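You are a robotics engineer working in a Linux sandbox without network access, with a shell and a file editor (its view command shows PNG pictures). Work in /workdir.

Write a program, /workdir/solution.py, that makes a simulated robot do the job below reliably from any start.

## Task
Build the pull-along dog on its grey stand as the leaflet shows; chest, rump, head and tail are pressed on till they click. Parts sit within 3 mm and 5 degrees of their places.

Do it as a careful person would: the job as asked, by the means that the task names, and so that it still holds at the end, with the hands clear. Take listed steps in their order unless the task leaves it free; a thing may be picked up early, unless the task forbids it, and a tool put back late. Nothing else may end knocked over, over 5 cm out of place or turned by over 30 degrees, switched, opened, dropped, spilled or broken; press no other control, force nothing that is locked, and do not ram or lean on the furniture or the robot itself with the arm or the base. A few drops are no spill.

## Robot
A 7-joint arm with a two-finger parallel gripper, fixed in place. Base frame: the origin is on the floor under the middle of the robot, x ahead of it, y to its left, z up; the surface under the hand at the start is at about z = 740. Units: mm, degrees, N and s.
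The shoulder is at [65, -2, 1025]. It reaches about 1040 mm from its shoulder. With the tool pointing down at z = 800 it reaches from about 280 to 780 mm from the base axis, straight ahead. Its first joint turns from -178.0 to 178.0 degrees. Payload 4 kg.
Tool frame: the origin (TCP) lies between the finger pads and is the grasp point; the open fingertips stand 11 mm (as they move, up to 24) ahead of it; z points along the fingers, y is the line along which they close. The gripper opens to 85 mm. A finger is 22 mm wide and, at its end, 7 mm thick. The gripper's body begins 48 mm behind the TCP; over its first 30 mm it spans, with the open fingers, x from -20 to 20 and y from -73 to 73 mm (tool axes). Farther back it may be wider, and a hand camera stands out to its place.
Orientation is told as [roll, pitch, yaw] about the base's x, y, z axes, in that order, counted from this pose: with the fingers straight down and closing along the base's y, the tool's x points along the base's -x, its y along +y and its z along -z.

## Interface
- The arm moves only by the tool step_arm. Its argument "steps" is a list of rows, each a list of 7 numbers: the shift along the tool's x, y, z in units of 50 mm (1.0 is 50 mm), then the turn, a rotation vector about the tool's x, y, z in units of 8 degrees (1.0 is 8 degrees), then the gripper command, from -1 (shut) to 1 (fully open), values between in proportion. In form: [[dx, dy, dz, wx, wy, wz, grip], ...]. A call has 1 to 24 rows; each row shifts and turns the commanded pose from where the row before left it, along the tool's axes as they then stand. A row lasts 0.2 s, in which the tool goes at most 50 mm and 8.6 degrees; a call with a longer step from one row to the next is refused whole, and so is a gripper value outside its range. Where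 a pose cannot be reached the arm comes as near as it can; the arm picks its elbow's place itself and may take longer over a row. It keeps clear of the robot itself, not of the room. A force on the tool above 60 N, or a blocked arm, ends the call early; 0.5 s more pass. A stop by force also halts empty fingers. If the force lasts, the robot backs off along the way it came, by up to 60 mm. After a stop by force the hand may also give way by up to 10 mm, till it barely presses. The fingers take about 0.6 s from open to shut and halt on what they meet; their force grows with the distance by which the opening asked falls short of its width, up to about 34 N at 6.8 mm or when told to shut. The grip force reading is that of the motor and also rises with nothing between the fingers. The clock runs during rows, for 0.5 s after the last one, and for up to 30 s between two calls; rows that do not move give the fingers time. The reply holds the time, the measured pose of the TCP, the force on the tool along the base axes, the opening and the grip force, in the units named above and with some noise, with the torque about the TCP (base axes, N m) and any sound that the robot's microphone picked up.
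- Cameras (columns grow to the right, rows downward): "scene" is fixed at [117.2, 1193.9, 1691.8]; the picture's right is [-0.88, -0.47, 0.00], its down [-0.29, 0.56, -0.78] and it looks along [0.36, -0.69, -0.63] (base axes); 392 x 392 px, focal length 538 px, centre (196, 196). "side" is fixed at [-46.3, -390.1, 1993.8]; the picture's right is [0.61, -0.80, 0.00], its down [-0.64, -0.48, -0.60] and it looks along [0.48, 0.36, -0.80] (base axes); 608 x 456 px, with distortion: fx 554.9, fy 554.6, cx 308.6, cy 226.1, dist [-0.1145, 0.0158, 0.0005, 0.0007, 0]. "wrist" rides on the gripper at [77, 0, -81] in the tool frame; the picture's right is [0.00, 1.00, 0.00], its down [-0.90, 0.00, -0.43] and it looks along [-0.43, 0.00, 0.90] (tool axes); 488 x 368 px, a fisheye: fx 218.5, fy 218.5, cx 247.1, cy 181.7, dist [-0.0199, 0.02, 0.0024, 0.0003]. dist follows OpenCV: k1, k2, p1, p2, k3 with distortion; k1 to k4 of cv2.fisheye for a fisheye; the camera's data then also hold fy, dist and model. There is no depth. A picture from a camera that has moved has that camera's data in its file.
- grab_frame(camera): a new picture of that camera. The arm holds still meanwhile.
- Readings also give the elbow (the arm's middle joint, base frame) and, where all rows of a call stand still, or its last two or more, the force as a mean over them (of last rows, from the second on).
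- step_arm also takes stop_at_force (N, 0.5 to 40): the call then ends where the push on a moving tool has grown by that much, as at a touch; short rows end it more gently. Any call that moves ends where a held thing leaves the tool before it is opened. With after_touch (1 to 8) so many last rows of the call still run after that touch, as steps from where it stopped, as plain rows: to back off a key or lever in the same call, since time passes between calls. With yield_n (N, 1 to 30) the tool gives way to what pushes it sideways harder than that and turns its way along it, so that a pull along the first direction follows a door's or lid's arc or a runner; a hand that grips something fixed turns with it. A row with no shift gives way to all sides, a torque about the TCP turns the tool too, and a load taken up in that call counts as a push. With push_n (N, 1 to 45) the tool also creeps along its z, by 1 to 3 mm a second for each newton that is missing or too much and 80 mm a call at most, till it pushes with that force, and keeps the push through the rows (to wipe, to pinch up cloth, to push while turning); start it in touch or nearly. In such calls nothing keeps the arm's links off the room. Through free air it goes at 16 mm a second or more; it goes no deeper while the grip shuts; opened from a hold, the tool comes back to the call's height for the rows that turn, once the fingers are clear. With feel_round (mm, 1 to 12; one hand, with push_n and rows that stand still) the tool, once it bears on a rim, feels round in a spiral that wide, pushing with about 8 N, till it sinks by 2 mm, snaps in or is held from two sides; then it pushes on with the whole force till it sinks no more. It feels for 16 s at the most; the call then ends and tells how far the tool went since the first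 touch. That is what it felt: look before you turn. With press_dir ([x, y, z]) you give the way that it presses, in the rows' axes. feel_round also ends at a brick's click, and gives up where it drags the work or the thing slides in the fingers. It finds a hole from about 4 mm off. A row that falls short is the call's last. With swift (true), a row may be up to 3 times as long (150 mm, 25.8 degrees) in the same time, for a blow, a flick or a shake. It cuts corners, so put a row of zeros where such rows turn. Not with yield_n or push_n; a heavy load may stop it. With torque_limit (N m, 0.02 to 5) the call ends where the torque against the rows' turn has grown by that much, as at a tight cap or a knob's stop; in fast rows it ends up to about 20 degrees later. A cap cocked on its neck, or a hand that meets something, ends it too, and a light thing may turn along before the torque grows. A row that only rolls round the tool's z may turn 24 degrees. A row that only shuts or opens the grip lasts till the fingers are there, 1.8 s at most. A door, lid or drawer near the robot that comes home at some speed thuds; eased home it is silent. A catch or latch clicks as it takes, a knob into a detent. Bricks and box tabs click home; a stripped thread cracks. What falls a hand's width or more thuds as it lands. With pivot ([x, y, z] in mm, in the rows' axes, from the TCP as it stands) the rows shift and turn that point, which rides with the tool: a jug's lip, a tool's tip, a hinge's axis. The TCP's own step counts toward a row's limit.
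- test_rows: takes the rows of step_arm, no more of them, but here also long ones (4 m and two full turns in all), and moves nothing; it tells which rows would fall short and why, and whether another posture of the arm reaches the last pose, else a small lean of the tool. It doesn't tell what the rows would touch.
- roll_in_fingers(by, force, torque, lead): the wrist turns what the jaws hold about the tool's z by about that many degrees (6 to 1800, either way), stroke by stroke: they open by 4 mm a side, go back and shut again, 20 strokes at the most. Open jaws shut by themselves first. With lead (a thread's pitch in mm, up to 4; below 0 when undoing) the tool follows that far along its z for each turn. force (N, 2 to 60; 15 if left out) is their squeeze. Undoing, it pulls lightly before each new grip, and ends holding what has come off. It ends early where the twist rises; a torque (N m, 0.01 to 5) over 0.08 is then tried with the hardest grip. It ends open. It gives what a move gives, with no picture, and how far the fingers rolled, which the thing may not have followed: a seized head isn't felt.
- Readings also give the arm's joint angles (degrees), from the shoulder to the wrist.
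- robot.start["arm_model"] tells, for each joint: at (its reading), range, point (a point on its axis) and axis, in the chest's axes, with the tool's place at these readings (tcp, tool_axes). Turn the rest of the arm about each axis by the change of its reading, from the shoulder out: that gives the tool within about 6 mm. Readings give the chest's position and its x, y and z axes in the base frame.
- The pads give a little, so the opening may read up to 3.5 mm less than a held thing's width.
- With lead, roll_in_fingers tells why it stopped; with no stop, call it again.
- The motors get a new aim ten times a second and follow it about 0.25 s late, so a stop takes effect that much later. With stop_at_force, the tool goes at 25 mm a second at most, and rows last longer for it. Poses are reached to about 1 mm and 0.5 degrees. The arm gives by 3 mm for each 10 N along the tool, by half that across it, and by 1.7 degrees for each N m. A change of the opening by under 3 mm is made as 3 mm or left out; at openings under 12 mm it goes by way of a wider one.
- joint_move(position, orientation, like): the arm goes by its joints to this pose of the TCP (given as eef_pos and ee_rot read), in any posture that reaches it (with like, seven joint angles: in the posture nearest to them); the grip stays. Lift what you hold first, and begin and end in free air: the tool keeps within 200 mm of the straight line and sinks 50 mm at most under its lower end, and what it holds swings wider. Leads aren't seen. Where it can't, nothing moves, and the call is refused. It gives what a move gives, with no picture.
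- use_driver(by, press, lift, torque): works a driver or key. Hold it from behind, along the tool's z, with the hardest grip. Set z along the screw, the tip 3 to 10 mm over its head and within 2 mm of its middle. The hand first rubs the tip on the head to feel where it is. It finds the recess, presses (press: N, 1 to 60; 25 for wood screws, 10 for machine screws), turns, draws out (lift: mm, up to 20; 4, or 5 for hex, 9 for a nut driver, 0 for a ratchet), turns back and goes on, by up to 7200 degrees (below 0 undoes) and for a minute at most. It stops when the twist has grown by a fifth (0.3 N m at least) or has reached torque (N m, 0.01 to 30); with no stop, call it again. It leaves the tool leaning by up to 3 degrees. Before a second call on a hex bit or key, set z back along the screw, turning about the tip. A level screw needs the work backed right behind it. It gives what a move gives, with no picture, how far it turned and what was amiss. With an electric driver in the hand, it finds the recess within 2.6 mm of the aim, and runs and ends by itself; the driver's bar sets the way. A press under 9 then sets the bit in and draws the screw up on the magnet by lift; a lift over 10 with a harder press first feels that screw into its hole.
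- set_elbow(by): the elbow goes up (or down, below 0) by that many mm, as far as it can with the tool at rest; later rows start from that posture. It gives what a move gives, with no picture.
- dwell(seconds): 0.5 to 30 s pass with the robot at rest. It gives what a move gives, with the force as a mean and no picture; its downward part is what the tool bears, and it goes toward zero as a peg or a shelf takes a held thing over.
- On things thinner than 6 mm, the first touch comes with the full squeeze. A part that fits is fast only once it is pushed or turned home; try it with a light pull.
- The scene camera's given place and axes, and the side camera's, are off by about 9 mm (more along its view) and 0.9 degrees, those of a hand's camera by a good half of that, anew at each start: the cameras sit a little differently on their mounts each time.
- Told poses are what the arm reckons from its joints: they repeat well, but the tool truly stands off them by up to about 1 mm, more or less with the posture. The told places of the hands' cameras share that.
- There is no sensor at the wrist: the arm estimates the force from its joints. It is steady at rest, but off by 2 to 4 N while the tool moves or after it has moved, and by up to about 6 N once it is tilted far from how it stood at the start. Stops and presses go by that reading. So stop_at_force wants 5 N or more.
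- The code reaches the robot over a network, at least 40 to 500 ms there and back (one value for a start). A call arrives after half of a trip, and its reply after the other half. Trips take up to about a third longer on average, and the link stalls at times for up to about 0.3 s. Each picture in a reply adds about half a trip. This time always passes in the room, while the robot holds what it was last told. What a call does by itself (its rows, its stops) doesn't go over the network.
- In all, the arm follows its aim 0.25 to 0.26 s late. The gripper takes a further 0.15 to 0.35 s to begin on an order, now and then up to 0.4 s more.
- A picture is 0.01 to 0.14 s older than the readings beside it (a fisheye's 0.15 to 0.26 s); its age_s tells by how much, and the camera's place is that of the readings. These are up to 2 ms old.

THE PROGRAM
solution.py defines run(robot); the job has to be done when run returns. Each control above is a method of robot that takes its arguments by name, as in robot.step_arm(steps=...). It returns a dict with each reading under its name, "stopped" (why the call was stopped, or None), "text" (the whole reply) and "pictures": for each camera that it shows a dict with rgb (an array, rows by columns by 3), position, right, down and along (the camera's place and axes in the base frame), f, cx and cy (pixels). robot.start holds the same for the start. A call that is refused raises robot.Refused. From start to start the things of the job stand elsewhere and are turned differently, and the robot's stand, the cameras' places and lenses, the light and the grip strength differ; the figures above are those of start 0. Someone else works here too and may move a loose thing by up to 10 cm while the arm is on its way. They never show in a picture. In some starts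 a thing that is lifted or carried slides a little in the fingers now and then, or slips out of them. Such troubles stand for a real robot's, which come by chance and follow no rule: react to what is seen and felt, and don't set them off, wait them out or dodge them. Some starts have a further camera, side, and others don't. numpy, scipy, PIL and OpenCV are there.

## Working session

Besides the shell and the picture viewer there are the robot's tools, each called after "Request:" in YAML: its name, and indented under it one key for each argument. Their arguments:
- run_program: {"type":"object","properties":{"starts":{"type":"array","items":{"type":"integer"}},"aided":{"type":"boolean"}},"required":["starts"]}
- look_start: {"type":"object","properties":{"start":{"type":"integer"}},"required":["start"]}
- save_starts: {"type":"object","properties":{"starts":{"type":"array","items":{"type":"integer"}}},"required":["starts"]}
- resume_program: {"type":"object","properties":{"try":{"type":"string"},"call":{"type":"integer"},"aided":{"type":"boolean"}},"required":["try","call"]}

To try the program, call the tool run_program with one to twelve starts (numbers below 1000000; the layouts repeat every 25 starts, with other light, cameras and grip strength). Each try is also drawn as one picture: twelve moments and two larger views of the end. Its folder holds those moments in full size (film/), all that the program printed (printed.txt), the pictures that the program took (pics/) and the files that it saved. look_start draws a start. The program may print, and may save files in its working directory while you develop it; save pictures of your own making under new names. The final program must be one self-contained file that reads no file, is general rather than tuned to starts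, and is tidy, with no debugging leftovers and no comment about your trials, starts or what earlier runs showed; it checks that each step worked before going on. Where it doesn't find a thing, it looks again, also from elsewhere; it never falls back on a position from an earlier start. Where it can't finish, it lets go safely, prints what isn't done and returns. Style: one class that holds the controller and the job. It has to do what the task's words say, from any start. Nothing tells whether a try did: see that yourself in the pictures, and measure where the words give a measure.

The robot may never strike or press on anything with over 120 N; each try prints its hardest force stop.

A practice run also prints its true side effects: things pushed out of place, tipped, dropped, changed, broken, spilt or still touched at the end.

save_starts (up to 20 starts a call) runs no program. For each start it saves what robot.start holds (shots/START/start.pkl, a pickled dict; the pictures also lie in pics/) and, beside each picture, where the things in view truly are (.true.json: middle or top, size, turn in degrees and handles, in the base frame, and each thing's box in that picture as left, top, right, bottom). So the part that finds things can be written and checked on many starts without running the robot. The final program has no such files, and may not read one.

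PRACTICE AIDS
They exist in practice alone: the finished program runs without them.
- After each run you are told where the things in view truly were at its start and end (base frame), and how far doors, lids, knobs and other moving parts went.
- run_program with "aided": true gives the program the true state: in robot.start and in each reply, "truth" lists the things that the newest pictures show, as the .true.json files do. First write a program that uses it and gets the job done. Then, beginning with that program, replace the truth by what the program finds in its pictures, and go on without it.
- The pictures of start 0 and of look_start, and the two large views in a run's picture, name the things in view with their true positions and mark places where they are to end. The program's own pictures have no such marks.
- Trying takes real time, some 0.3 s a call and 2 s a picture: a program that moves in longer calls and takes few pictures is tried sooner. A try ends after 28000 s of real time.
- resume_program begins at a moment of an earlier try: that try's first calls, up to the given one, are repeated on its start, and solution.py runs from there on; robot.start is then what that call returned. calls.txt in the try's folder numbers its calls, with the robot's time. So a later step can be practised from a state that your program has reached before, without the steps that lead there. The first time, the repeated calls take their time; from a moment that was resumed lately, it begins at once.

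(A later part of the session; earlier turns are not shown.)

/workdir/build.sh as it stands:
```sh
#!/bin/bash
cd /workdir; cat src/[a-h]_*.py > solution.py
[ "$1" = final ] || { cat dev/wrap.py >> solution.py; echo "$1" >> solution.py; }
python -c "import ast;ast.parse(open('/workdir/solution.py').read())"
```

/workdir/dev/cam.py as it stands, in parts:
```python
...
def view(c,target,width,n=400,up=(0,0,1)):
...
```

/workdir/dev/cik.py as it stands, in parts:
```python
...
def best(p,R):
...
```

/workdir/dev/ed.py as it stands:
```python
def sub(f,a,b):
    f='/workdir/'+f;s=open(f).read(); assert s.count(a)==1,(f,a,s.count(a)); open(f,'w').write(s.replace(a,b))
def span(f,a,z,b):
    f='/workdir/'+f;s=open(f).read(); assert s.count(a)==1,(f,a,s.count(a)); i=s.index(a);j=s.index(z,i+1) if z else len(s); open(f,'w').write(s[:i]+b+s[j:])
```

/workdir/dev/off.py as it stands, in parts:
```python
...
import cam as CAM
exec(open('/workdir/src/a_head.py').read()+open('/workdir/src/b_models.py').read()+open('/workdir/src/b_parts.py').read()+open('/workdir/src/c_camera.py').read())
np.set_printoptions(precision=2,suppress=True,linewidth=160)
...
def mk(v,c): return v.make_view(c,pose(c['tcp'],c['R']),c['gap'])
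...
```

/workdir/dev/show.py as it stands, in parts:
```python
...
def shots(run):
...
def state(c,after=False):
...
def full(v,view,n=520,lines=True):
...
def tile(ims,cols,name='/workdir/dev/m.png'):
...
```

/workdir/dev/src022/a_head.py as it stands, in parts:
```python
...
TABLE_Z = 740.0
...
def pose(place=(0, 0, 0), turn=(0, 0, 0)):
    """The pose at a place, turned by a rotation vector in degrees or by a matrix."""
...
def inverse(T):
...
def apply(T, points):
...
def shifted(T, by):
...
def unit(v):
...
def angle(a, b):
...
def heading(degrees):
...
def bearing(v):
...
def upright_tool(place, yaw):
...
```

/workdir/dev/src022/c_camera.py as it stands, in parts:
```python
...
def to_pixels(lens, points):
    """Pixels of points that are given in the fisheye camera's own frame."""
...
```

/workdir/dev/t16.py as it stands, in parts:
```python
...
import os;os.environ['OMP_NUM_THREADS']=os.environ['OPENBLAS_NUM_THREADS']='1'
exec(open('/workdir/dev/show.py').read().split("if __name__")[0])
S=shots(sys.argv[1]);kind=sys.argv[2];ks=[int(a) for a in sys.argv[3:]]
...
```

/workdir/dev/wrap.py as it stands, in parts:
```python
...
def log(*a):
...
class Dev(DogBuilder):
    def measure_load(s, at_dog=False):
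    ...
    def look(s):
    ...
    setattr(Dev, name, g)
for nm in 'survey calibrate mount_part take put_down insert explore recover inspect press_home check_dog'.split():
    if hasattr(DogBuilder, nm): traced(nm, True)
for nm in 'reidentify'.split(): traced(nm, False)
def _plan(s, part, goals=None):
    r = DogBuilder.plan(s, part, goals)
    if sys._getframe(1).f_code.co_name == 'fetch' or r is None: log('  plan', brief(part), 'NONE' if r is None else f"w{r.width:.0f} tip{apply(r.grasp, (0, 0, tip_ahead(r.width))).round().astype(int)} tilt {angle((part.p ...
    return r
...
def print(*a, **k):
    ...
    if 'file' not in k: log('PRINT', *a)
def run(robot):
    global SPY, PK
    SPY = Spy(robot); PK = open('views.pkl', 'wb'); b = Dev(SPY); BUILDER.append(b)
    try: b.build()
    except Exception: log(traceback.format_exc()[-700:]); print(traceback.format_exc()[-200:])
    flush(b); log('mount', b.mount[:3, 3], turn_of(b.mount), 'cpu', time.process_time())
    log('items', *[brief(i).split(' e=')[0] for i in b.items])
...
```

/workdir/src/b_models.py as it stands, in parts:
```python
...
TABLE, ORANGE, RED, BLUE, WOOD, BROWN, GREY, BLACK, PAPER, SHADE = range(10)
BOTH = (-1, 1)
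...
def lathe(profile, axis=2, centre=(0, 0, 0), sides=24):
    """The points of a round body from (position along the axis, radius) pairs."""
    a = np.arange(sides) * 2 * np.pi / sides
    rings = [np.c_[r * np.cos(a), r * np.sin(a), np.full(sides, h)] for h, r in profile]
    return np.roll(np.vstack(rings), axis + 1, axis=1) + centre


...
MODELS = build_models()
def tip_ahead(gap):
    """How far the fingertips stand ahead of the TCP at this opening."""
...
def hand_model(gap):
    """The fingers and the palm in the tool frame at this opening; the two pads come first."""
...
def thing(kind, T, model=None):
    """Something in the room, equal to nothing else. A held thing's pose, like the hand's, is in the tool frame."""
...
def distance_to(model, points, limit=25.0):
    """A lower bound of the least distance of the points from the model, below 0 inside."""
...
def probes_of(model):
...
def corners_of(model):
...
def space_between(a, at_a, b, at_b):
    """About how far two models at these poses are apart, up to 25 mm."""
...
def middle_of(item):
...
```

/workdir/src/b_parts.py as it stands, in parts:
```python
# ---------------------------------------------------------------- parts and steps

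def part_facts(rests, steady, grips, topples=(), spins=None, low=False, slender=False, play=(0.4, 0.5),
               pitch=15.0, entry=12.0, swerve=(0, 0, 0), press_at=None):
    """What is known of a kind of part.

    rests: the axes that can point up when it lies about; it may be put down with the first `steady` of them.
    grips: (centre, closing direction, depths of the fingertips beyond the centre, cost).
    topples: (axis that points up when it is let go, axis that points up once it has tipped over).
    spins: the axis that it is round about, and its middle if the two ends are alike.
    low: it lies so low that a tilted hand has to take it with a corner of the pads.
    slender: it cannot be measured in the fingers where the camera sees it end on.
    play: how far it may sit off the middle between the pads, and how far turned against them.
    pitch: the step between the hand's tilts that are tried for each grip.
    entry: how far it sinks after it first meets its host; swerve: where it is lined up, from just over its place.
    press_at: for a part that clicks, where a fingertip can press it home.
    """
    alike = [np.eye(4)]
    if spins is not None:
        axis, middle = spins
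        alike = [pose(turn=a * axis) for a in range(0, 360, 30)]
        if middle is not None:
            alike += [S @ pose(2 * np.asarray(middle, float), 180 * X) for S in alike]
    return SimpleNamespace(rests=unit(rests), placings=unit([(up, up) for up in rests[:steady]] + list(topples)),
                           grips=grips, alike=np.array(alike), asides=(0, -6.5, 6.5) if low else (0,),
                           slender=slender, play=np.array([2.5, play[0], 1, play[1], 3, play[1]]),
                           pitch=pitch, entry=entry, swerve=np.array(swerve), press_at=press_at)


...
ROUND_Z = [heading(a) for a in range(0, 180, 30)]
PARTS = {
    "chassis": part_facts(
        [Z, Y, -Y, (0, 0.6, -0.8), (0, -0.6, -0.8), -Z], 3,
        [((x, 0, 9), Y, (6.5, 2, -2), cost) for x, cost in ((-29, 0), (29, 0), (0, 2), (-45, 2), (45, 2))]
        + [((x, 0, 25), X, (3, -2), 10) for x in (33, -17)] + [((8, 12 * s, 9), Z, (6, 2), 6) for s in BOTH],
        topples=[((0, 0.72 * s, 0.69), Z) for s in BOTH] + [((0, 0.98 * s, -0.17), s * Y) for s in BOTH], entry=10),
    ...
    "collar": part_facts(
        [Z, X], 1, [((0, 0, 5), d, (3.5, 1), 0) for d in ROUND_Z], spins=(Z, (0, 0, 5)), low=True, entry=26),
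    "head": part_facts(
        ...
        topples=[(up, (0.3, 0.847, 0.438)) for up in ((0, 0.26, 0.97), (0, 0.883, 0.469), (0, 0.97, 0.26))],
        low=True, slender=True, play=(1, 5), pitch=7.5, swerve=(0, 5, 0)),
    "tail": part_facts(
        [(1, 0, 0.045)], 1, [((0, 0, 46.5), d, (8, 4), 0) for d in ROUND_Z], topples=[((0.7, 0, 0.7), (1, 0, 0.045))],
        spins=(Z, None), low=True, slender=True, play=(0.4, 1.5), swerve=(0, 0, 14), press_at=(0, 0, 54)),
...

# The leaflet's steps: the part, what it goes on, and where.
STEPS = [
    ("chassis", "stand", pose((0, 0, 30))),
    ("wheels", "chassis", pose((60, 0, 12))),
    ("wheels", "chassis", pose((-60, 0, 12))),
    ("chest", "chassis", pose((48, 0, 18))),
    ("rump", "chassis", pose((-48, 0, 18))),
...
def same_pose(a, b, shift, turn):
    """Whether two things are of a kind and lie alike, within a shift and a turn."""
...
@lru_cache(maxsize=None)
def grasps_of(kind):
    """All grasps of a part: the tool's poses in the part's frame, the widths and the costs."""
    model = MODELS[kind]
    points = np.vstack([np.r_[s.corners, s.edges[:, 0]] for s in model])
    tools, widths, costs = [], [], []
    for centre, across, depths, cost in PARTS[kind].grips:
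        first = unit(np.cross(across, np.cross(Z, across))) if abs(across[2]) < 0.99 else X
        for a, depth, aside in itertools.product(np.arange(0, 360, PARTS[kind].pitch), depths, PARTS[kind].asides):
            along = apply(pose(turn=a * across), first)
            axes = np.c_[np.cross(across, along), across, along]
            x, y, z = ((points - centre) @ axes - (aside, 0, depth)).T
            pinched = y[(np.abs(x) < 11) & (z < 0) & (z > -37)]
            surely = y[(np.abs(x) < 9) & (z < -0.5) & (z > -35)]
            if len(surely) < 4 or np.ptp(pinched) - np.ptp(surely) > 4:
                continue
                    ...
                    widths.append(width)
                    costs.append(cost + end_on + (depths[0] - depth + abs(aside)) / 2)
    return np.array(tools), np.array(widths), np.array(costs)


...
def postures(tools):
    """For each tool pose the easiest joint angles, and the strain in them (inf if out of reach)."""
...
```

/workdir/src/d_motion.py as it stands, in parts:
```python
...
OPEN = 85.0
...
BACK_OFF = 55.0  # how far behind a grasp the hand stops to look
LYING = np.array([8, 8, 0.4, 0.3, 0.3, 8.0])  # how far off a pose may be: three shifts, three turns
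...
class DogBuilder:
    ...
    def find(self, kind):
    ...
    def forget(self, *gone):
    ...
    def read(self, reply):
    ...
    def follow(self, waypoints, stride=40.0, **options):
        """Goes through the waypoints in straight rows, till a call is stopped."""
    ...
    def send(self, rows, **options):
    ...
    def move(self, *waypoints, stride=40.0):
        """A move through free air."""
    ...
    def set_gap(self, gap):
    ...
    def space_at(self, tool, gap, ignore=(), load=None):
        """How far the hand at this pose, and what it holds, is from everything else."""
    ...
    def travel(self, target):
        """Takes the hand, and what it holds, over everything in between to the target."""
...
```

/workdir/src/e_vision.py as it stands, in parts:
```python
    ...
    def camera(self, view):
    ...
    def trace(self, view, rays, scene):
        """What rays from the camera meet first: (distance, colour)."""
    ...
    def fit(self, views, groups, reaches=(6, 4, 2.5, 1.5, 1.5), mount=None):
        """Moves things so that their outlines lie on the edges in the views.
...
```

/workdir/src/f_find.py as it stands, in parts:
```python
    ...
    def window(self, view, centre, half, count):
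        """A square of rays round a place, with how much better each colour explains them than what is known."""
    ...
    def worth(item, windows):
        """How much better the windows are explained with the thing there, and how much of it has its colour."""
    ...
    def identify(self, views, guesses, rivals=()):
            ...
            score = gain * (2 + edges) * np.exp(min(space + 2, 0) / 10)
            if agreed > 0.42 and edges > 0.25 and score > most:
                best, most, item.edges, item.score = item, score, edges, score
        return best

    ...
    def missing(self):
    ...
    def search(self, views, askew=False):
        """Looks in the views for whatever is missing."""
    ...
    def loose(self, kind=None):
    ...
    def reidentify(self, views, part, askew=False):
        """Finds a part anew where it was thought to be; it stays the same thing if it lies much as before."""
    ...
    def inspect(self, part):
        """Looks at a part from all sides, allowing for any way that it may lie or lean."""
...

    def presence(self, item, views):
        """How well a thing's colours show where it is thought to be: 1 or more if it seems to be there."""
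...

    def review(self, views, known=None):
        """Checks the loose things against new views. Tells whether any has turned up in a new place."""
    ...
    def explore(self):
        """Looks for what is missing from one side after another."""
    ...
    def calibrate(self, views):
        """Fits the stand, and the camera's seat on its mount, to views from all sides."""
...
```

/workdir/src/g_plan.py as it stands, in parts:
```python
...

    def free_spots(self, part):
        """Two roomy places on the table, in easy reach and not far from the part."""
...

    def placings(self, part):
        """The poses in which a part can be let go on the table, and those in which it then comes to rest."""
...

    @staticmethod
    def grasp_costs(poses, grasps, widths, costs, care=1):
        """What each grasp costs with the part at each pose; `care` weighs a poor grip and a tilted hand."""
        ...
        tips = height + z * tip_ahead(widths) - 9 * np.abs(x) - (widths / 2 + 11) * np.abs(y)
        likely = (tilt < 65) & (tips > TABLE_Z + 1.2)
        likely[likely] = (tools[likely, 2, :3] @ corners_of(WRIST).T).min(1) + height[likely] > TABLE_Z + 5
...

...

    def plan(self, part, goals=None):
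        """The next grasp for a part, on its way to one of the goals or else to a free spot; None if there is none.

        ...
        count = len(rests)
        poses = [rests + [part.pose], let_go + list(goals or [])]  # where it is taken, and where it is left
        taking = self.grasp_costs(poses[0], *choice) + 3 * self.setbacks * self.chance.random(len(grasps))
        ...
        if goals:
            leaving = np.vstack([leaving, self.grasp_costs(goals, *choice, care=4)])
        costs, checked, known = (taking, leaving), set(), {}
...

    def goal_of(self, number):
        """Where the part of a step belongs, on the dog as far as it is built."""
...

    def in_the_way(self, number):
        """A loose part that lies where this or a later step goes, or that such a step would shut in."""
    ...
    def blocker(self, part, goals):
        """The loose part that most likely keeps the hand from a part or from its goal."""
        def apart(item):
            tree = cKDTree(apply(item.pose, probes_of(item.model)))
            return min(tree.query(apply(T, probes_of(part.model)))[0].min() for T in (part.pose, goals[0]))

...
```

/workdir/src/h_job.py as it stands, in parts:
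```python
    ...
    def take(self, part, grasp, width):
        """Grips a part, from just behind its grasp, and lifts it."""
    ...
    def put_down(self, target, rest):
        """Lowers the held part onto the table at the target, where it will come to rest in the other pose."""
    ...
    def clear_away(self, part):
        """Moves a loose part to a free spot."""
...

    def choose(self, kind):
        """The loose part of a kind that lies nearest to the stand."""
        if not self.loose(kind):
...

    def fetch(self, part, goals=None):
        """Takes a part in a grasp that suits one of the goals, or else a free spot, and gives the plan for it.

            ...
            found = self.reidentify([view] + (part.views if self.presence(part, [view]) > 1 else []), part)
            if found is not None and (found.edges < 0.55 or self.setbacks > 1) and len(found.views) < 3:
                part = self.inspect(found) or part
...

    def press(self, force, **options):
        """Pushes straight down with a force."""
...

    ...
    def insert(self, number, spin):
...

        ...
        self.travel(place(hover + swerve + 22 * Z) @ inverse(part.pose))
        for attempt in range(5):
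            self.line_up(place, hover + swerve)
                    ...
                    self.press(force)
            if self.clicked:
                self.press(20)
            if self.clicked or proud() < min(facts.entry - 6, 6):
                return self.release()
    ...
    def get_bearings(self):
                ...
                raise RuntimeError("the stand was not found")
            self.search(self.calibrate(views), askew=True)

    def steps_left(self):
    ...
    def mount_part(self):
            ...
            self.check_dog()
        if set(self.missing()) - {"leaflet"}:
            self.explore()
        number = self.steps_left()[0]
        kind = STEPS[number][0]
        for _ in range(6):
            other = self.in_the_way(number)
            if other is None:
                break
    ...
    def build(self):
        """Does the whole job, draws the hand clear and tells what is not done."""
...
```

```bash
cd /workdir; cat > /tmp/t.py <<'EOF'
__name__='x'
exec(open('/workdir/dev/show.py').read())
S=shots('022_start133')
for n in (31,37,100):
    c=S[n];v=state(c);view=mk(v,c);p=v.find('chest')
    pres=v.presence(p,[view]);v.forget(p);t=thing('chest',p.pose.copy());e=v.fit([view],[([t],LYING)],(7,4,2.5,1.5))[0]
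    w=v.window(view,middle_of(p),70,90);print(n,'presence',pres,'edges',e,'worth',v.worth(t,[w]),middle_of(t)-middle_of(p))
    cam=v.camera(view);rays=view.rays.reshape(-1,3)@cam[:3,:3].T;col=v.trace(view,rays,[t,view.hand])[1].reshape(view.rays.shape[:2])
    im=cv2.GaussianBlur(view.image,(0,0),.7)[::2,::2][cv2.erode(np.uint8(col==ORANGE),np.ones((3,3)))>0];r,g,b=im.T;tot=r+g+b+.03;L=np.c_[(r-g)/tot,(g-b)/tot,np.log(tot/3)]
    L=L[np.argsort(L[:,2])]
    np.set_printoptions(precision=3)
    print(np.array([np.median(x,axis=0) for x in np.array_split(L,5)]))
EOF
python /tmp/t.py
```

```text
31 presence 0.5891270761981048 edges 0.4982780845141386 worth (np.float64(5891.884199171376), np.float64(0.36143330644686766)) [-1.04 -1.47 -0.22]
[[ 0.115  0.042 -1.423]
 [ 0.129  0.051 -1.185]
 [ 0.136  0.055 -1.067]
 [ 0.146  0.062 -0.97 ]
 [ 0.034 -0.015  0.007]]
37 presence 0.6301585858013931 edges 0.5309443864908058 worth (np.float64(6177.162419268085), np.float64(0.38486008135553623)) [-0.976 -0.879 -0.098]
[[ 0.115  0.043 -1.448]
 [ 0.131  0.053 -1.197]
 [ 0.138  0.056 -1.073]
 [ 0.146  0.063 -0.98 ]
 [ 0.051 -0.017 -0.184]]
100 presence 1.4818666249797783 edges 0.7384608073148625 worth (np.float64(18743.49611808601), np.float64(0.9072230642435921)) [ 0.49   0.506 -0.619]
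[[ 0.166  0.104 -0.671]
 [ 0.142  0.072 -0.51 ]
 [ 0.144  0.09  -0.444]
 [ 0.141  0.081 -0.427]
 [ 0.135  0.072 -0.411]]
```

```bash
cd /workdir; cat > dev/state.py <<'EOF'
# python dev/state.py RUN shot -> code that preloads what the program believed after that shot
__name__='x'
exec(open('/workdir/dev/show.py').read())
c=shots(sys.argv[1])[int(sys.argv[2])]
print('STATE =',repr(([(k,T.round(5).tolist(),bool(h),bool(b),bool(a)) for k,T,h,b,a in c['after']],c['mount'].round(6).tolist())))
print('# call',c['call'],file=sys.stderr)
EOF
python - <<'EOF'
exec(open('/workdir/dev/ed.py').read())
sub('dev/wrap.py','''    try: b.build()
''','''    if STATE: preload(b)
    try: (JOB or Dev.build)(b)
''')
sub('dev/wrap.py','''def run(robot):''','''STATE = JOB = None
def preload(b):
    b.mount = np.array(STATE[1])
    for k, T, h, built, a in STATE[0]:
        T = np.array(T); it = thing(k, pose(T[:3, 3], Rotation.from_matrix(T[:3, :3]).as_matrix())); it.held, it.built, it.askew, it.edges = h, built, a, 0.7; b.items.append(it)
        if h: b.load, it.seat, it.width, b.grip = it, it.pose, b.gap, -1.0
    for n, (k, _, _) in enumerate(STEPS):
        for it in b.items:
            if it.built and it.kind == k and it.step is None and np.linalg.norm(middle_of(it) - middle_of(thing(k, b.goal_of(n)))) < 8:
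                it.step, it.clicked = n, bool(PARTS[k].press_at); break
def run(robot):''')
EOF
cat > /tmp/job.py <<'EOF'
def JOB(b):
    p=b.load; b.set_gap(0); b.measure_load(at_dog=True)
    G=b.goal_of(9); cur=b.tool@p.pose
    G=G@pose(turn=bearing((inverse(G)@cur)[:3,0])*Z)
    at=lambda x,y,z: shifted(G,(x,y,z))@inverse(p.pose)
    b.move(at(0,0,18)); n=0
    for i,x in enumerate(np.arange(-2.1,2.2,.7)):
        for y in np.arange(-2.1,2.2,.7)[::1 if i%2 else -1]:
            b.move(shifted(b.tool,(16-(b.tool@p.pose-G)[2,3])*Z),at(x,y,16),stride=5)
            b.follow([at(x,y,6)],1.5,stop_at_force=6)
            log('PECK',round(x,1),round(y,1),(b.tool@p.pose-G)[:3,3],bool(b.stopped))
        b.move(shifted(b.tool,(32-(b.tool@p.pose-G)[2,3])*Z),stride=5); k=p.pose; b.measure_load(); p.pose=k
EOF
./build.sh "$(python dev/state.py 022_start133 162; cat /tmp/job.py)"; sed -n '836,840p' runs/022_start133/calls.txt | cut -c1-150
```

```text
836 1415.8 s dwell
837 1415.9 s grab_frame
838 1419.3 s step_arm
839 1436.5 s step_arm
840 1437.6 s dwell# call 837
```

Request:
resume_program:
  try: "022_start133"
  call: 837
  aided: true

```text
start 133: the program ran to its end; ended at 1596 s after 123 calls; force stops 0; side effects: pup tail is still touched; picture: runs/023_start133/film.png
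truly, at the start (base frame, mm): toy chassis middle [491.0, 215.0, 755.0], turned -49.0 degrees; pair of toy wheels middle [721.0, 206.0, 762.0], turned -108.0 degrees; pair of toy wheels middle [667.0, 361.0, 762.0], turned -104.0 degrees; toy collar middle [557.0, 354.0, 745.0], turned -24.0 degrees; toy ear middle [548.0, 18.0, 746.0], turned 141.0 degrees; toy ear middle [622.0, -413.0, 746.0], turned 134.0 degrees; toy dog chest middle [394.0, -292.0, 760.0], turned -131.0 degrees; spotted toy rump middle [409.0, -132.0, 762.0], turned 78.0 degrees; toy dog head middle [636.0, -100.0, 761.0], turned -84.0 degrees; toy tail middle [641.0, -295.0, 811.0], turned -68.0 degrees; peg block middle [623.0, -248.0, 765.0], turned -68.0 degrees
truly, at the end (base frame, mm): toy chassis middle [650.0, 54.0, 785.0], turned -91.0 degrees; pair of toy wheels middle [651.0, 106.0, 782.0], turned -90.0 degrees; pair of toy wheels middle [650.0, -15.0, 782.0], turned -90.0 degrees; toy collar middle [651.0, 113.0, 837.0], turned -112.0 degrees; toy ear middle [635.0, 109.0, 870.0], turned -91.0 degrees; toy ear middle [666.0, 109.0, 870.0], turned 90.0 degrees; toy dog chest middle [650.0, 93.0, 823.0], turned -90.0 degrees; spotted toy rump middle [649.0, -3.0, 810.0], turned -91.0 degrees; toy dog head middle [650.0, 134.0, 863.0], turned -90.0 degrees; toy tail middle [652.0, -22.0, 885.0], turned -25.0 degrees; peg block middle [623.0, -248.0, 765.0], turned -68.0 degrees; pull-along dog leaflet middle [940.0, 134.0, 873.0], turned -98.0 degrees
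```

```bash
cd /workdir; grep "PECK\|held" runs/023_start133/log.txt | cut -d']' -f2- | awk '/held/{print ""; print; next} {printf "%s |", $0}' | sed 's/PECK//g; s/  */ /g; s/True/T/g; s/False/IN/g' | cut -c1-330
```

```text
 held [-0.6 0. 0.3] [-0.1 -0.2 0.3] 0.77 ERR [-0.9 -0.4 0.5] tilt 2
 -2.1 2.1 [-2.6 1.4 11.9] T | -2.1 1.4 [-2. 1.1 11.7] T | -2.1 0.7 [-2.4 0.6 11.7] T | -2.1 -0.0 [-1.7 0.2 11.9] T | -2.1 -0.7 [-2.6 -0.8 11.5] T | -2.1 -1.4 [-1.7 -1. 11.6] T | -2.1 -2.1 [-2.4 -2.2 11.3] T |
 held [ 0.9 -1.4 -0.5] [ 1.6 0.8 -0.8] 0.79 ERR [-0.3 0.2 1.2] tilt 4
 -1.4 -2.1 [-1. -2.1 11.4] T | -1.4 -1.4 [-0.6 -1.6 11.5] T | -1.4 -0.7 [-2.5 -0.8 11.7] T | -1.4 -0.0 [-1. 0.2 11.9] T | -1.4 0.7 [-1.6 0.6 11.7] T | -1.4 1.4 [-1.1 1.7 11.7] T | -1.4 2.1 [-1.2 1.5 11.7] T |
 held [-1.4 -1.5 0.4] [ 1.7 -1.2 -0.8] 0.74 ERR [-0.3 -0.1 0.4] tilt 2
 -0.7 2.1 [-0.4 2.2 11.8] T | -0.7 1.4 [-0.3 1.5 11.7] T | -0.7 0.7 [-1.2 0.6 11.7] T | -0.7 -0.0 [-0.4 0.5 11.7] T | -0.7 -0.7 [-0.8 -1.4 11.6] T | -0.7 -1.4 [-0.3 -0.8 11.7] T | -0.7 -2.1 [-1. -1.8 11.7] T |
 held [-1.4 -2. 0.4] [ 2.2 -1.2 -0.6] 0.77 ERR [-0.2 0.3 0.2] tilt 2
 -0.0 -2.1 [-0.2 -2.1 11.5] T | -0.0 -1.4 [-0.3 -1.4 11.6] T | -0.0 -0.7 [ 0.6 -0.8 11.7] T | -0.0 -0.0 [-0.3 0.2 11.6] T | -0.0 0.7 [-0. 0.7 11.6] T | -0.0 1.4 [ 0.3 1.7 11.8] T | -0.0 2.1 [-0.3 2.3 12. ] T |
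 held [-1.4 -2.1 0.2] [ 2.3 -1. -0.6] 0.75 ERR [-0.8 -0.5 0.6] tilt 3
 0.7 2.1 [ 0.7 1.8 11.6] T | 0.7 1.4 [-0.1 1.9 11.5] T | 0.7 0.7 [ 0.8 0.9 11.5] T | 0.7 -0.0 [ 1. -0.7 11.3] T | 0.7 -0.7 [ 0.3 -0.5 11.6] T | 0.7 -1.4 [ 0.6 -1.7 11.6] T | 0.7 -2.1 [ 0.7 -1.8 11.4] T |
 held [-1. -1.9 0.3] [ 2.1 -1.1 -0.8] 0.79 ERR [ 0.3 -0.5 0.3] tilt 3
 1.4 -2.1 [ 1.4 -2.2 11.5] T | 1.4 -1.4 [ 0.9 -1.5 11.5] T | 1.4 -0.7 [ 0.9 -0.7 6.2] IN | 1.4 -0.0 [ 1.7 -0. 10.5] T | 1.4 0.7 [ 2.2 -0. 10.7] T | 1.4 1.4 [ 0.2 1.4 11.7] T | 1.4 2.1 [ 2. 2.4 11.7] T |
 held [-1.3 -1.9 0.1] [ 2.2 -0.7 -0.8] 0.77 ERR [-0.5 -0.4 0.1] tilt 3
 2.1 2.1 [ 2.1 2.8 11.8] T | 2.1 1.4 [ 2.7 1.2 11.5] T | 2.1 0.7 [ 2.2 -0. 10.7] T | 2.1 -0.0 [ 2.1 -0.2 10.5] T | 2.1 -0.7 [ 2.2 -0.2 10.4] T | 2.1 -1.4 [ 2.1 -0.9 10.2] T | 2.1 -2.1 [ 2.5 -1.7 10.7] T |
 held [-1.1 -2. 0.2] [ 2.2 -1.1 -0.9] 0.8 ERR [-0.3 -0.5 0.5] tilt 3
```

```bash
cd /workdir; cat > /tmp/job.py <<'EOF'
def JOB(b):
    p=b.load; b.set_gap(0); b.measure_load(at_dog=True)
    G=b.goal_of(9); cur=b.tool@p.pose
    G=G@pose(turn=bearing((inverse(G)@cur)[:3,0])*Z)
    at=lambda x,y,z: shifted(G,(x,y,z))@inverse(p.pose)
    pr=lambda: (b.tool@p.pose-G)[:3,3]
    for mode in 'ABC':
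        b.move(shifted(b.tool,(32-pr()[2])*Z),stride=5); b.measure_load(); b.move(at(0,0,32),stride=5); b.measure_load()
        for n in range(12):
            x,y,_=0.5*n**.5*heading(137.5*n)
            b.move(shifted(b.tool,(16-pr()[2])*Z),at(x,y,16),stride=5)
            b.follow([at(x,y,4)],1.5,stop_at_force=12 if mode=='B' else 6); a=pr()
            if b.stopped and mode=='A': b.send([np.zeros(6)]*5,push_n=12,press_dir=(-b.tool[2,:3]).tolist())
            if b.stopped and mode=='C': b.send([np.zeros(6)]*5,push_n=10,feel_round=1,press_dir=(-b.tool[2,:3]).tolist())
            log('PECK',mode,a,round(pr()[2],1),'SNAP' if b.clicked else '')
            if b.clicked: return
    b.move(shifted(b.tool,(32-pr()[2])*Z),stride=5); b.measure_load()
EOF
./build.sh "$(python dev/state.py 022_start133 162; cat /tmp/job.py)"
```

```text
# call 837
```

Request:
resume_program:
  try: "022_start133"
  call: 837
  aided: true

```text
start 133: the program ran to its end; ended at 1666 s after 114 calls; force stops 0; side effects: pup tail is still touched; picture: runs/024_start133/film.png
truly, at the start (base frame, mm): toy chassis middle [491.0, 215.0, 755.0], turned -49.0 degrees; pair of toy wheels middle [721.0, 206.0, 762.0], turned -108.0 degrees; pair of toy wheels middle [667.0, 361.0, 762.0], turned -104.0 degrees; toy collar middle [557.0, 354.0, 745.0], turned -24.0 degrees; toy ear middle [548.0, 18.0, 746.0], turned 141.0 degrees; toy ear middle [622.0, -413.0, 746.0], turned 134.0 degrees; toy dog chest middle [394.0, -292.0, 760.0], turned -131.0 degrees; spotted toy rump middle [409.0, -132.0, 762.0], turned 78.0 degrees; toy dog head middle [636.0, -100.0, 761.0], turned -84.0 degrees; toy tail middle [641.0, -295.0, 811.0], turned -68.0 degrees;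 peg block middle [623.0, -248.0, 765.0], turned -68.0 degrees
truly, at the end (base frame, mm): toy chassis middle [650.0, 54.0, 785.0], turned -89.0 degrees; pair of toy wheels middle [649.0, 106.0, 782.0], turned -89.0 degrees; pair of toy wheels middle [652.0, -15.0, 782.0], turned -89.0 degrees; toy ear middle [633.0, 109.0, 870.0], turned -89.0 degrees; toy ear middle [664.0, 109.0, 870.0], turned 92.0 degrees; toy dog chest middle [649.0, 93.0, 823.0], turned -88.0 degrees; spotted toy rump middle [651.0, -3.0, 810.0], turned -89.0 degrees; toy dog head middle [648.0, 134.0, 863.0], turned -88.0 degrees; toy tail middle [649.0, -12.0, 884.0], turned -23.0 degrees; peg block middle [623.0, -248.0, 765.0], turned -68.0 degrees; pull-along dog leaflet middle [940.0, 134.0, 873.0], turned -98.0 degrees
```

```bash
cd /workdir; grep "PECK\|held\|Error" runs/024_start133/log.txt | cut -d']' -f2- | awk '/held/{print ""; print; next} {printf "%s |", $0}' | sed 's/PECK//g; s/  */ /g' | cut -c1-430
```

```text
 held [-0.3 0.3 0.3] [-0.2 -0.2 0. ] 0.75 ERR [-0.8 -0.2 0.6] tilt 2

 held [-0. -0. -0.] [-0. -0.1 0. ] 0.77 ERR [-0.8 -0.3 0.6] tilt 2

 held [-0.2 -0.5 0.2] [ 0.4 -0.1 0.3] 0.77 ERR [-1. 0.2 0.8] tilt 2
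 A [-0. -0.2 11.3] 11.1 | A [-1.1 1.2 11.3] 11.2 | A [-0.7 -0.7 11. ] 10.9 | A [ 0.5 1.3 10.9] 10.8 | A [-0.5 -0.3 10.8] 10.6 | A [-0.5 -0.4 10.6] 10.4 | A [-0.4 0.6 10.5] 10.4 | A [-1.1 -1.6 10.2] 10.1 | A [ 0.5 0.5 10.1] 9.7 | A [-0.9 1.2 9.8] 9.4 | A [-0.2 -1.6 9.1] 9.0 | A [-0. 1.5 9. ] 8.9 |
 held [ 1.2 -5.2 -2.7] [ 5.8 4.1 -2.2] 0.76 ERR [-1.3 -0.2 3. ] tilt 10

 held [0. 0.4 0. ] [-0.4 -0. -0.1] 0.78 ERR [-1. -0.2 2.5] tilt 4
 B [ 0.2 -0.5 10.6] 10.6 | B [-1.2 0.2 10.5] 10.5 | B [-0.1 -1. 10.5] 10.5 | B [ 0. 0.3 10.5] 10.5 | B [ 0.1 1. 10.9] 10.9 | B [ 1.6 -2.8 10. ] 10.0 | B [-0.5 0.6 10. ] 10.0 | B [-0.2 -2.5 9.6] 9.6 | B [1.1 0.4 9.6] 9.6 | B [-0.3 2. 9.3] 9.3 | B [ 0.4 -3.9 8.8] 8.8 | B [0.9 2.3 9.1] 9.1 |
 held [-0.3 1.3 1.4] [-1.5 -1.8 0.7] 0.65 ERR [-0.7 -0.3 5.1] tilt 6

 held [-0.7 -0.2 0.1] [ 0.1 -0.3 0.1] 0.66 ERR [-1.5 -0.4 5.5] tilt 8
 C [ 0.4 -0.6 8.3] 8.0 | C [-0.8 0.7 8.2] 8.1 | C [-0.5 -0.1 8. ] 7.6 | C [0.1 1.7 7.5] 7.3 | C [-2.2 0.1 7.2] 7.2 | C [ 1.4 -0.5 7.3] 7.3 | C [-0.7 1.2 7.1] 6.9 | C [-1.3 -1.8 6.9] 6.9 | C [1.6 0.4 7. ] 7.0 | C [-0.3 1.3 7. ] 7.0 | C [ 1.1 -1.3 6.9] 6.9 | C [0.7 1.7 7. ] 6.7 |
 held [ 0.4 -0.6 -0. ] [ 0.6 0.1 -0.4] 0.58 ERR [-1.9 -0.5 6.8] tilt 13
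```

```bash
cd /workdir; cat > /tmp/t.py <<'EOF'
__name__='x'
exec(open('/workdir/dev/show.py').read())
ims=[]
for run in ('022_start128','022_start148','022_start134'):
    S=shots(run);best=[]
    for n,c in enumerate(S):
        v=state(c);b=v.find('block')
        if b is None: continue
        cam=pose(c['position'],np.array([c['right'],c['down'],c['along']]).T)@v.mount
        for s in BOTH:
            h=apply(b.pose,(50*s,0,50));t=v.find('tail')
            if t is not None and not t.held and np.linalg.norm(t.pose[:3,3]-h)<10: continue
            q=apply(inverse(cam),h)
            if angle(q,Z)<45 and angle(cam[:3,3]-h,Z)<45: best.append((np.linalg.norm(q),n,s))
    for d,n,s in sorted(best)[:2]:
        c=S[n];v=state(c);b=v.find('block');cam=pose(c['position'],np.array([c['right'],c['down'],c['along']]).T)@v.mount
        g=np.stack(np.meshgrid(np.arange(-75,75,.25),np.arange(-25,25,.25)),-1);P=np.concatenate([g,np.full(g.shape[:2]+(1,),50)],-1)
        im=cv2.remap(c['rgb'],*np.float32(to_pixels(c,apply(inverse(cam)@b.pose,P))).transpose(2,0,1),cv2.INTER_CUBIC)
        cv2.circle(im,(300+200*s,100),16,(0,255,0));cv2.putText(im,f'{run} {n} d{d:.0f}',(4,14),0,.5,(255,0,0));ims.append(im)
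tile(ims,2)
EOF
python /tmp/t.py
```

```text
(no output)
```

View /workdir/dev/m.png

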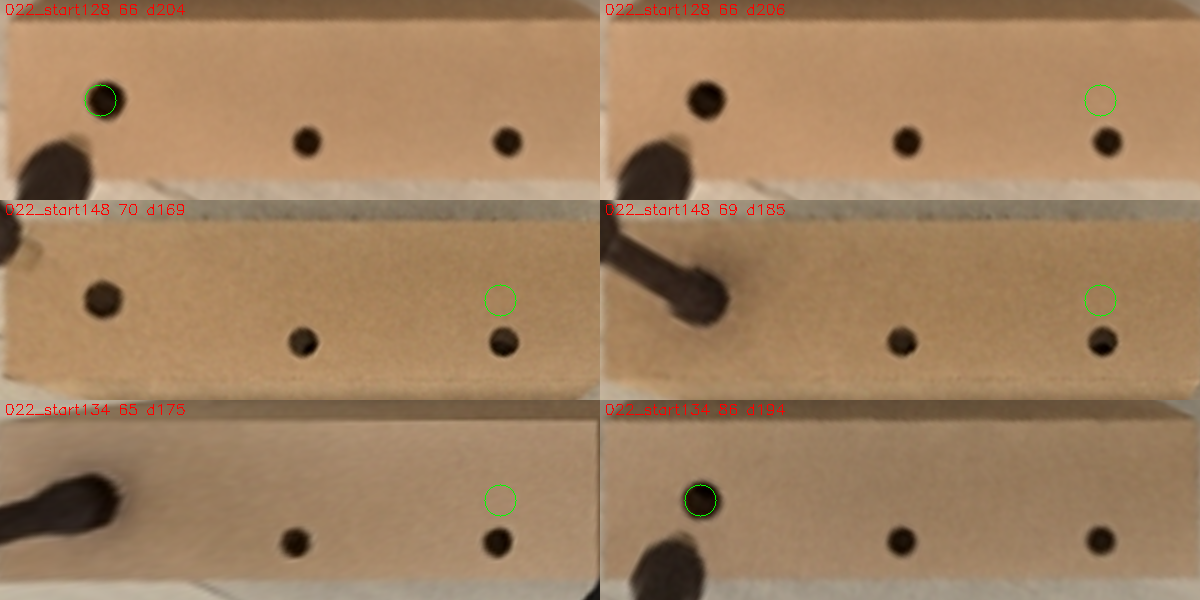

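```bash
cd /workdir; cat > /tmp/e4.py <<'EOF'
exec(open('/workdir/dev/ed.py').read())
# --- tail grips
sub('src/b_parts.py','''spins=None, low=False, slender=False, play=(0.4, 0.5),
               pitch=15.0, entry''','''spins=None, corner=None, slender=False, play=(0.4, 0.5),
               pitch=15.0, lean=65.0, entry''')
sub('src/b_parts.py','''    low: it lies so low that a tilted hand has to take it with a corner of the pads.
''','''    corner: for a part that lies so low that a tilted hand takes it with a corner of the pads, what that costs.
''')
sub('src/b_parts.py','''    pitch: the step between the hand's tilts that are tried for each grip.
''','''    pitch: the step between the hand's tilts that are tried for each grip; lean: the greatest tilt.
''')
sub('src/b_parts.py','''                           grips=grips, alike=np.array(alike), asides=(0, -6.5, 6.5) if low else (0,),
''','''                           grips=grips, alike=np.array(alike), corner=corner or 0,
                           asides=(0, -6.5, 6.5) if corner else (0,),
''')
sub('src/b_parts.py','pitch=pitch, entry=entry,','pitch=pitch, lean=lean, entry=entry,')
sub('src/b_parts.py','spins=(Z, (0, 0, 5)), low=True, entry=26','spins=(Z, (0, 0, 5)), corner=3.25, entry=26')
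sub('src/b_parts.py','low=True, slender=True, play=(1, 5)','corner=3.25, slender=True, play=(1, 5)')
span('src/b_parts.py','''        [(1, 0, 0.045)], 1,''','}\n\n# The leaflet','''        [(1, 0, 0.045)], 1, [((0, 0, 46.5), d, (8, 5.5), 0) for d in ROUND_Z],
        topples=[((0.7, 0, 0.7), (1, 0, 0.045))], spins=(Z, None), corner=20, slender=True, play=(0.4, 1.5),
        lean=92, swerve=(0, 0, 14), press_at=(0, 0, 54)),
''')
sub('src/b_parts.py','costs.append(cost + end_on + (depths[0] - depth + abs(aside)) / 2)','costs.append(cost + end_on + (depths[0] - depth) / 2 + (facts.corner if aside else 0))')
s=open('/workdir/src/b_parts.py').read();i=s.index('def grasps_of');j=s.index('# ------',i)
body=s[i:j].replace('    model = MODELS[kind]\n','    model, facts = MODELS[kind], FACTS\n').replace('PARTS[kind]','facts').replace('FACTS','PARTS[kind]')
open('/workdir/src/b_parts.py','w').write(s[:i]+body+s[j:])
sub('src/g_plan.py','def grasp_costs(poses, grasps, widths, costs, care=1):','def grasp_costs(poses, grasps, widths, costs, care=1, lean=65.0):')
sub('src/g_plan.py','likely = (tilt < 65)','likely = (tilt < lean)')
sub('src/g_plan.py','self.grasp_costs(goals, *choice, care=4)','self.grasp_costs(goals, *choice, 4, PARTS[part.kind].lean)')
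sub('src/b_parts.py','lean: the greatest tilt.','lean: the greatest tilt on the dog.')
# --- comfort of spots, sweep
span('src/g_plan.py','    def free_spots(self, part):','    def placings','''    def comfort(self, part, spots):
        """How good places on the table are for a part: roomy, in easy reach and away from the edge."""
        stand = self.find("stand")
        x, y, _ = (spots - stand.pose[:3, 3]).T
        from_edge = np.minimum(x + 375, 635 - np.abs(y + 15))
        room = np.full(len(spots), np.linalg.norm(np.ptp(corners_of(part.model), axis=0)) / 2 + 90)
        for item in self.items:
            if item is not part:
                apart = cKDTree(apply(item.pose, probes_of(item.model))[:, :2]).query(spots[:, :2])[0]
                room = np.minimum(room, apart - (35 if item is stand else 0))
        return room + np.interp(from_edge, (90, 110, 260), (-300, -30, 0)) - 0.1 * np.abs(np.hypot(*spots.T[:2]) - 510)

    def free_spots(self, part):
        """Two good places on the table, not far from the part."""
        here = middle_of(part) if not part.held else self.tool[:3, 3]
        spots = np.array([r * heading(a) for r in range(400, 660, 25) for a in range(-56, 57, 3)])
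        merit = self.comfort(part, spots) - 0.06 * np.linalg.norm((spots - here)[:, :2], axis=1)
        first = spots[np.argmax(merit)]
        return first, spots[np.argmax(merit - 99 * (np.linalg.norm(spots - first, axis=1) < 130))]

''')
sub('src/g_plan.py','for T in (part.pose, goals[0]))','for T in [part.pose] + goals[:1])')
sub('src/g_plan.py','def plan(self, part, goals=None):','def plan(self, part, goals=()):')
sub('src/g_plan.py','let_go + list(goals or [])]','let_go + list(goals)]')
sub('src/g_plan.py','[part.pose] + goals[:1]','[part.pose, *goals[:1]]')
sub('src/g_plan.py','''    def goal_of(self, number):''','''    def plan_sweep(self, part):
        """Where the shut fingertips are set, behind a part or on top of it, and by how much they then drag it."""
        pads, middle = hand_model(0)[:2], middle_of(part)
        near = [item for item in self.items
                if item is not part and distance_to(item.model, apply(inverse(item.pose), [middle]), 130) < 130]

        def space(model, T):
            return min([space_between(model, T, item.model, item.pose) for item in near] + [25])

        ways = np.array([60 * heading(a) for a in range(0, 360, 15)])
        gains = self.comfort(part, middle + ways) - self.comfort(part, middle[None])
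        least = min(space(part.model, part.pose), 0) - 1
        ways = [(by, gain) for by, gain in zip(ways, gains) if gain > 3
                and all(space(part.model, shifted(part.pose, f * by + Z)) > least for f in (0.1, 0.25, 0.5, 1))]
        best, most = None, -np.inf
        for by, gain in ways * (2500 // max(len(ways), 1)):
            behind, tilt, side, yaw = self.chance.uniform(0, (0.7, 55, 360, 360))
            tool = pose(turn=tilt * heading(side)) @ upright_tool((0, 0, 0), yaw)
            tool = shifted(tool, middle - behind * by - apply(tool, tip_ahead(0) * Z))
            tool = shifted(tool, (TABLE_Z + 4 - apply(tool, corners_of(pads))[:, 2].min()) * Z)
            merit = gain / 4 - tilt / 10 - postures(tool[None])[1][0]
            while merit > most and (lack := -min(space_between(pads, tool, part.model, part.pose),
                                                 space(pads, tool) - 4)) > 0:
                tool, merit = shifted(tool, max(lack, 1) * Z), merit - 2 * max(lack, 1)
            drag = [shifted(tool, f * (1 + behind) * by - 2 * Z) for f in np.linspace(0, 1, 9)]
            if (merit > most and any(space_between(pads, T, part.model, part.pose) < -1.5 for T in drag[:4])
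                    and all(self.space_at(T, 0, [part]) > 1.5 for T in drag[::2])
                    and all(self.space_at(shifted(tool, 12 * Z) @ pose(-back * Z), 0) > 3 for back in (0, 20, BACK_OFF))):
                best, most = (tool, (1 + behind) * by), merit
        return best

    def goal_of(self, number):''')
span('src/h_job.py','    def choose(self, kind):','        """The loose part of a kind','''    def sweep(self, part):
        """Drags a part that no grasp reaches into the open."""
        found = self.plan_sweep(part)
        if found is None:
            raise RuntimeError(f"there is no grasp for the {part.kind}")
        tool, by = found
        self.set_gap(0)
        self.travel(shifted(tool, 12 * Z) @ pose(-BACK_OFF * Z))
        self.follow([shifted(tool, 12 * Z), shifted(tool, -2 * Z)], 3, stop_at_force=6)
        start = shifted(self.tool, -1.5 * Z) if self.stopped else self.tool
        self.follow([start, shifted(start, by)], 5, stop_at_force=14)
        part.pose = shifted(part.pose, (self.tool @ pose(tip_ahead(0) * Z))[:3, 3] * (1, 1, 0)
                            + 20 * unit(by) - middle_of(part) * (1, 1, 0))
        self.move(shifted(self.tool, -4 * unit(by)) @ pose(-BACK_OFF * Z), stride=20)
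        return self.inspect(part)

    def choose(self, kind):
''')
span('src/h_job.py','    def fetch(self, part, goals=None):','    def press(self','''    def fetch(self, part, goals=()):
        """Takes a part in a grasp that suits one of the goals, or else a free spot, and gives the plan for it.

        On the way the part is regrasped or swept into the open, and others are cleared away, as needed.
        """
        studied = None
        for _ in range(14):
            part = part if part in self.items else self.choose(part.kind)
            step = self.plan(part, goals)
            if step is None:
                if part is not studied:
                    part = studied = self.inspect(part) or part
                elif other := self.blocker(part, goals):
                    self.clear_away(other)
                else:
                    part = studied = self.sweep(part) or part
                continue
            self.set_gap(OPEN)
            self.travel(part.pose @ step.grasp @ pose(-BACK_OFF * Z))
            before, view = thing(part.kind, part.pose), self.look()
            found = self.reidentify([view] + (part.views if self.presence(part, [view]) > 1 else []), part)
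            if found is not None and (found.edges < 0.45 or (found.edges < 0.55 or self.setbacks > 1) and len(found.views) < 3):
                part = self.inspect(found) or part
            elif not self.review([view], found) and found is part and same_pose(part, before, 6, 8):
                self.take(part, step.grasp, step.width)
                if step.last:
                    return step
                self.put_down(step.target, step.rest)
                studied = None
            elif part.kind in self.missing() and found is None:
                raise RuntimeError(f"the {part.kind} could not be made out from close by")
            else:
                part = found or part
        raise RuntimeError(f"the {part.kind} could not be brought into a fitting grasp")

''')
sub('src/h_job.py','''(found.edges < 0.45 or (found.edges < 0.55 or self.setbacks > 1) and len(found.views) < 3):''','''(found.edges < 0.55 or self.setbacks > 1) and len(found.views) < 3:''')
# --- insertion
sub('src/h_job.py','''            if self.clicked:
                self.press(20)
''','')
sub('src/h_job.py','for attempt in range(5):','for attempt in range(3):')
# --- near the stand, and what is missing
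sub('src/h_job.py','''            self.search(self.calibrate(views), askew=True)
''','''            views, stand = self.calibrate(views), self.find("stand")
            for part in self.loose():
                if space_between(part.model, part.pose, stand.model, stand.pose) < 12:  # it may lean on the stand
                    self.reidentify(views, part, askew=True)
            self.search(views, askew=True)
''')
sub('src/h_job.py','''        if set(self.missing()) - {"leaflet"}:
            self.explore()
        number''','''        number''')
sub('src/h_job.py','''            other = self.in_the_way(number)
''','''            if set(self.missing()) - {"leaflet"}:
                self.explore()
            other = self.in_the_way(number)
''')
sub('src/f_find.py','''            if agreed > 0.42 and edges > 0.25 and score > most:
''','''            if agreed > (0.3 if item in rivals and edges > 0.45 else 0.42) and edges > 0.25 and score > most:
''')
sub('dev/wrap.py','def _plan(s, part, goals=None):','def _plan(s, part, goals=()):')
sub('dev/wrap.py',"press_home check_dog'","press_home check_dog sweep'")
EOF
python /tmp/e4.py && ./build.sh && python dev/tchain.py 9; cat > /tmp/t.py <<'EOF'
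__name__='x'
exec(open('/workdir/dev/show.py').read())
for run in ('022_start140','022_start139','022_start144'):
    S=shots(run);v=state(S[7],True);views=[mk(v,c) for c in S[5:8]];st=v.find('stand')
    for p in v.loose():
        if space_between(p.model,p.pose,st.model,st.pose)<12:
            m=middle_of(p);t=time.time();f=v.reidentify(views,p,askew=True);print(run,p.kind,m,'->',f and (middle_of(f),f.edges,f.askew),time.time()-t)
EOF
python /tmp/t.py
```

```text
tail [1. 0. 0.] | 18:12>75 | 18:12>75 | 18:18>18x+ 18:12>75
022_start140 wheels [711.46 157.74 761.7 ] -> (array([710.99, 159.28, 761.61]), 0.6458651579664666, False) 6.8694846630096436
022_start140 ear [686.02  29.21 746.1 ] -> (array([681.61,  22.82, 765.82]), 0.5866693791449158, True) 4.398699045181274
022_start139 ear [552.67   6.72 746.12] -> (array([552.59,   8.48, 744.68]), 0.7682465643360823, True) 4.7192137241363525
022_start144 ear [ 598.86 -262.86  746.02] -> (array([ 584.82, -261.73,  768.12]), 0.45475999099513614, True) 4.458568096160889
```

```bash
cd /workdir; sed -i "s|^S=shots('022_start133')|__name__=me\nS=shots('022_start133')|" dev/tsweep.py; time timeout 575 python dev/tsweep.py 6 2>&1 | cut -c1-220
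```

```text
sweep tip[13. 13.  8.] tilt 26 by[-55. -55.] 3s
sweep tip[ 0. 38.  9.] tilt 8 by[ -0. -98.] 4s
collar [-65. 102.] | sweep tip[ 14. -25.   8.] tilt 24 by[-44.  76.] 4s OK
collar [ 33. 116.] | sweep tip[ 21. -36.   5.] tilt 7 by[-51.  88.] 5s OK
collar [66. 69.] | sweep tip[  0. -40.   4.] tilt 1 by[  0. 100.] 6s | sweep tip[-23. -13.   4.] tilt 3 by[75. 43.] 4s OK
tail [   2. -132.] | sweep tip[-13.  13.   7.] tilt 14 by[ 55. -55.] 5s OK
tail [ 23. 111.] | sweep tip[-36.  10.  10.] tilt 38 by[ 94. -25.] 6s OK
graspable at once 37 of 42
real	0m46.681s
user	1m21.030s
sys	0m1.402s
```

```bash
cd /workdir; ./build.sh "$(python dev/state.py 022_start133 206)"
```

```text
# call 1032
```

Request:
resume_program:
  try: "022_start133"
  call: 1032
  aided: true

```text
start 133: the program ran to its end; ended at 6057 s after 2017 calls; force stops 1, the hardest at 60 N; side effects: none; picture: runs/025_start133/film.png
truly, at the start (base frame, mm): toy chassis middle [491.0, 215.0, 755.0], turned -49.0 degrees; pair of toy wheels middle [721.0, 206.0, 762.0], turned -108.0 degrees; pair of toy wheels middle [667.0, 361.0, 762.0], turned -104.0 degrees; toy collar middle [557.0, 354.0, 745.0], turned -24.0 degrees; toy ear middle [548.0, 18.0, 746.0], turned 141.0 degrees; toy ear middle [622.0, -413.0, 746.0], turned 134.0 degrees; toy dog chest middle [394.0, -292.0, 760.0], turned -131.0 degrees; spotted toy rump middle [409.0, -132.0, 762.0], turned 78.0 degrees; toy dog head middle [636.0, -100.0, 761.0], turned -84.0 degrees; toy tail middle [641.0, -295.0, 811.0], turned -68.0 degrees; peg block middle [623.0, -248.0, 765.0], turned -68.0 degrees
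truly, at the end (base frame, mm): toy chassis middle [713.0, 84.0, 775.0], turned -92.0 degrees; pair of toy wheels middle [718.0, 135.0, 775.0], turned -117.0 degrees; pair of toy wheels middle [709.0, 15.0, 779.0], turned -124.0 degrees; toy ear middle [822.0, 126.0, 782.0], turned -84.0 degrees; toy ear middle [819.0, 124.0, 751.0], turned 100.0 degrees; toy dog chest middle [774.0, 100.0, 771.0], turned -81.0 degrees; spotted toy rump middle [746.0, 1.0, 765.0], turned -93.0 degrees; toy dog head middle [808.0, 147.0, 767.0], turned -80.0 degrees; toy tail middle [734.0, 83.0, 748.0], turned 179.0 degrees; peg block middle [623.0, -248.0, 765.0], turned -68.0 degrees
Setback: the tail could not be found
Setback: the tail could not be found
Setback: the tail could not be found
Setback: the tail could not be found
Setback: the tail could not be found
Setback: the fingers did not close rightly on the ear
Setback: the tail could not be found
Setback: the tail could not be made out from close by
Setback: the tail could not be found
Setback: the ear could not be found
Not done: ear, ear, tail.
```

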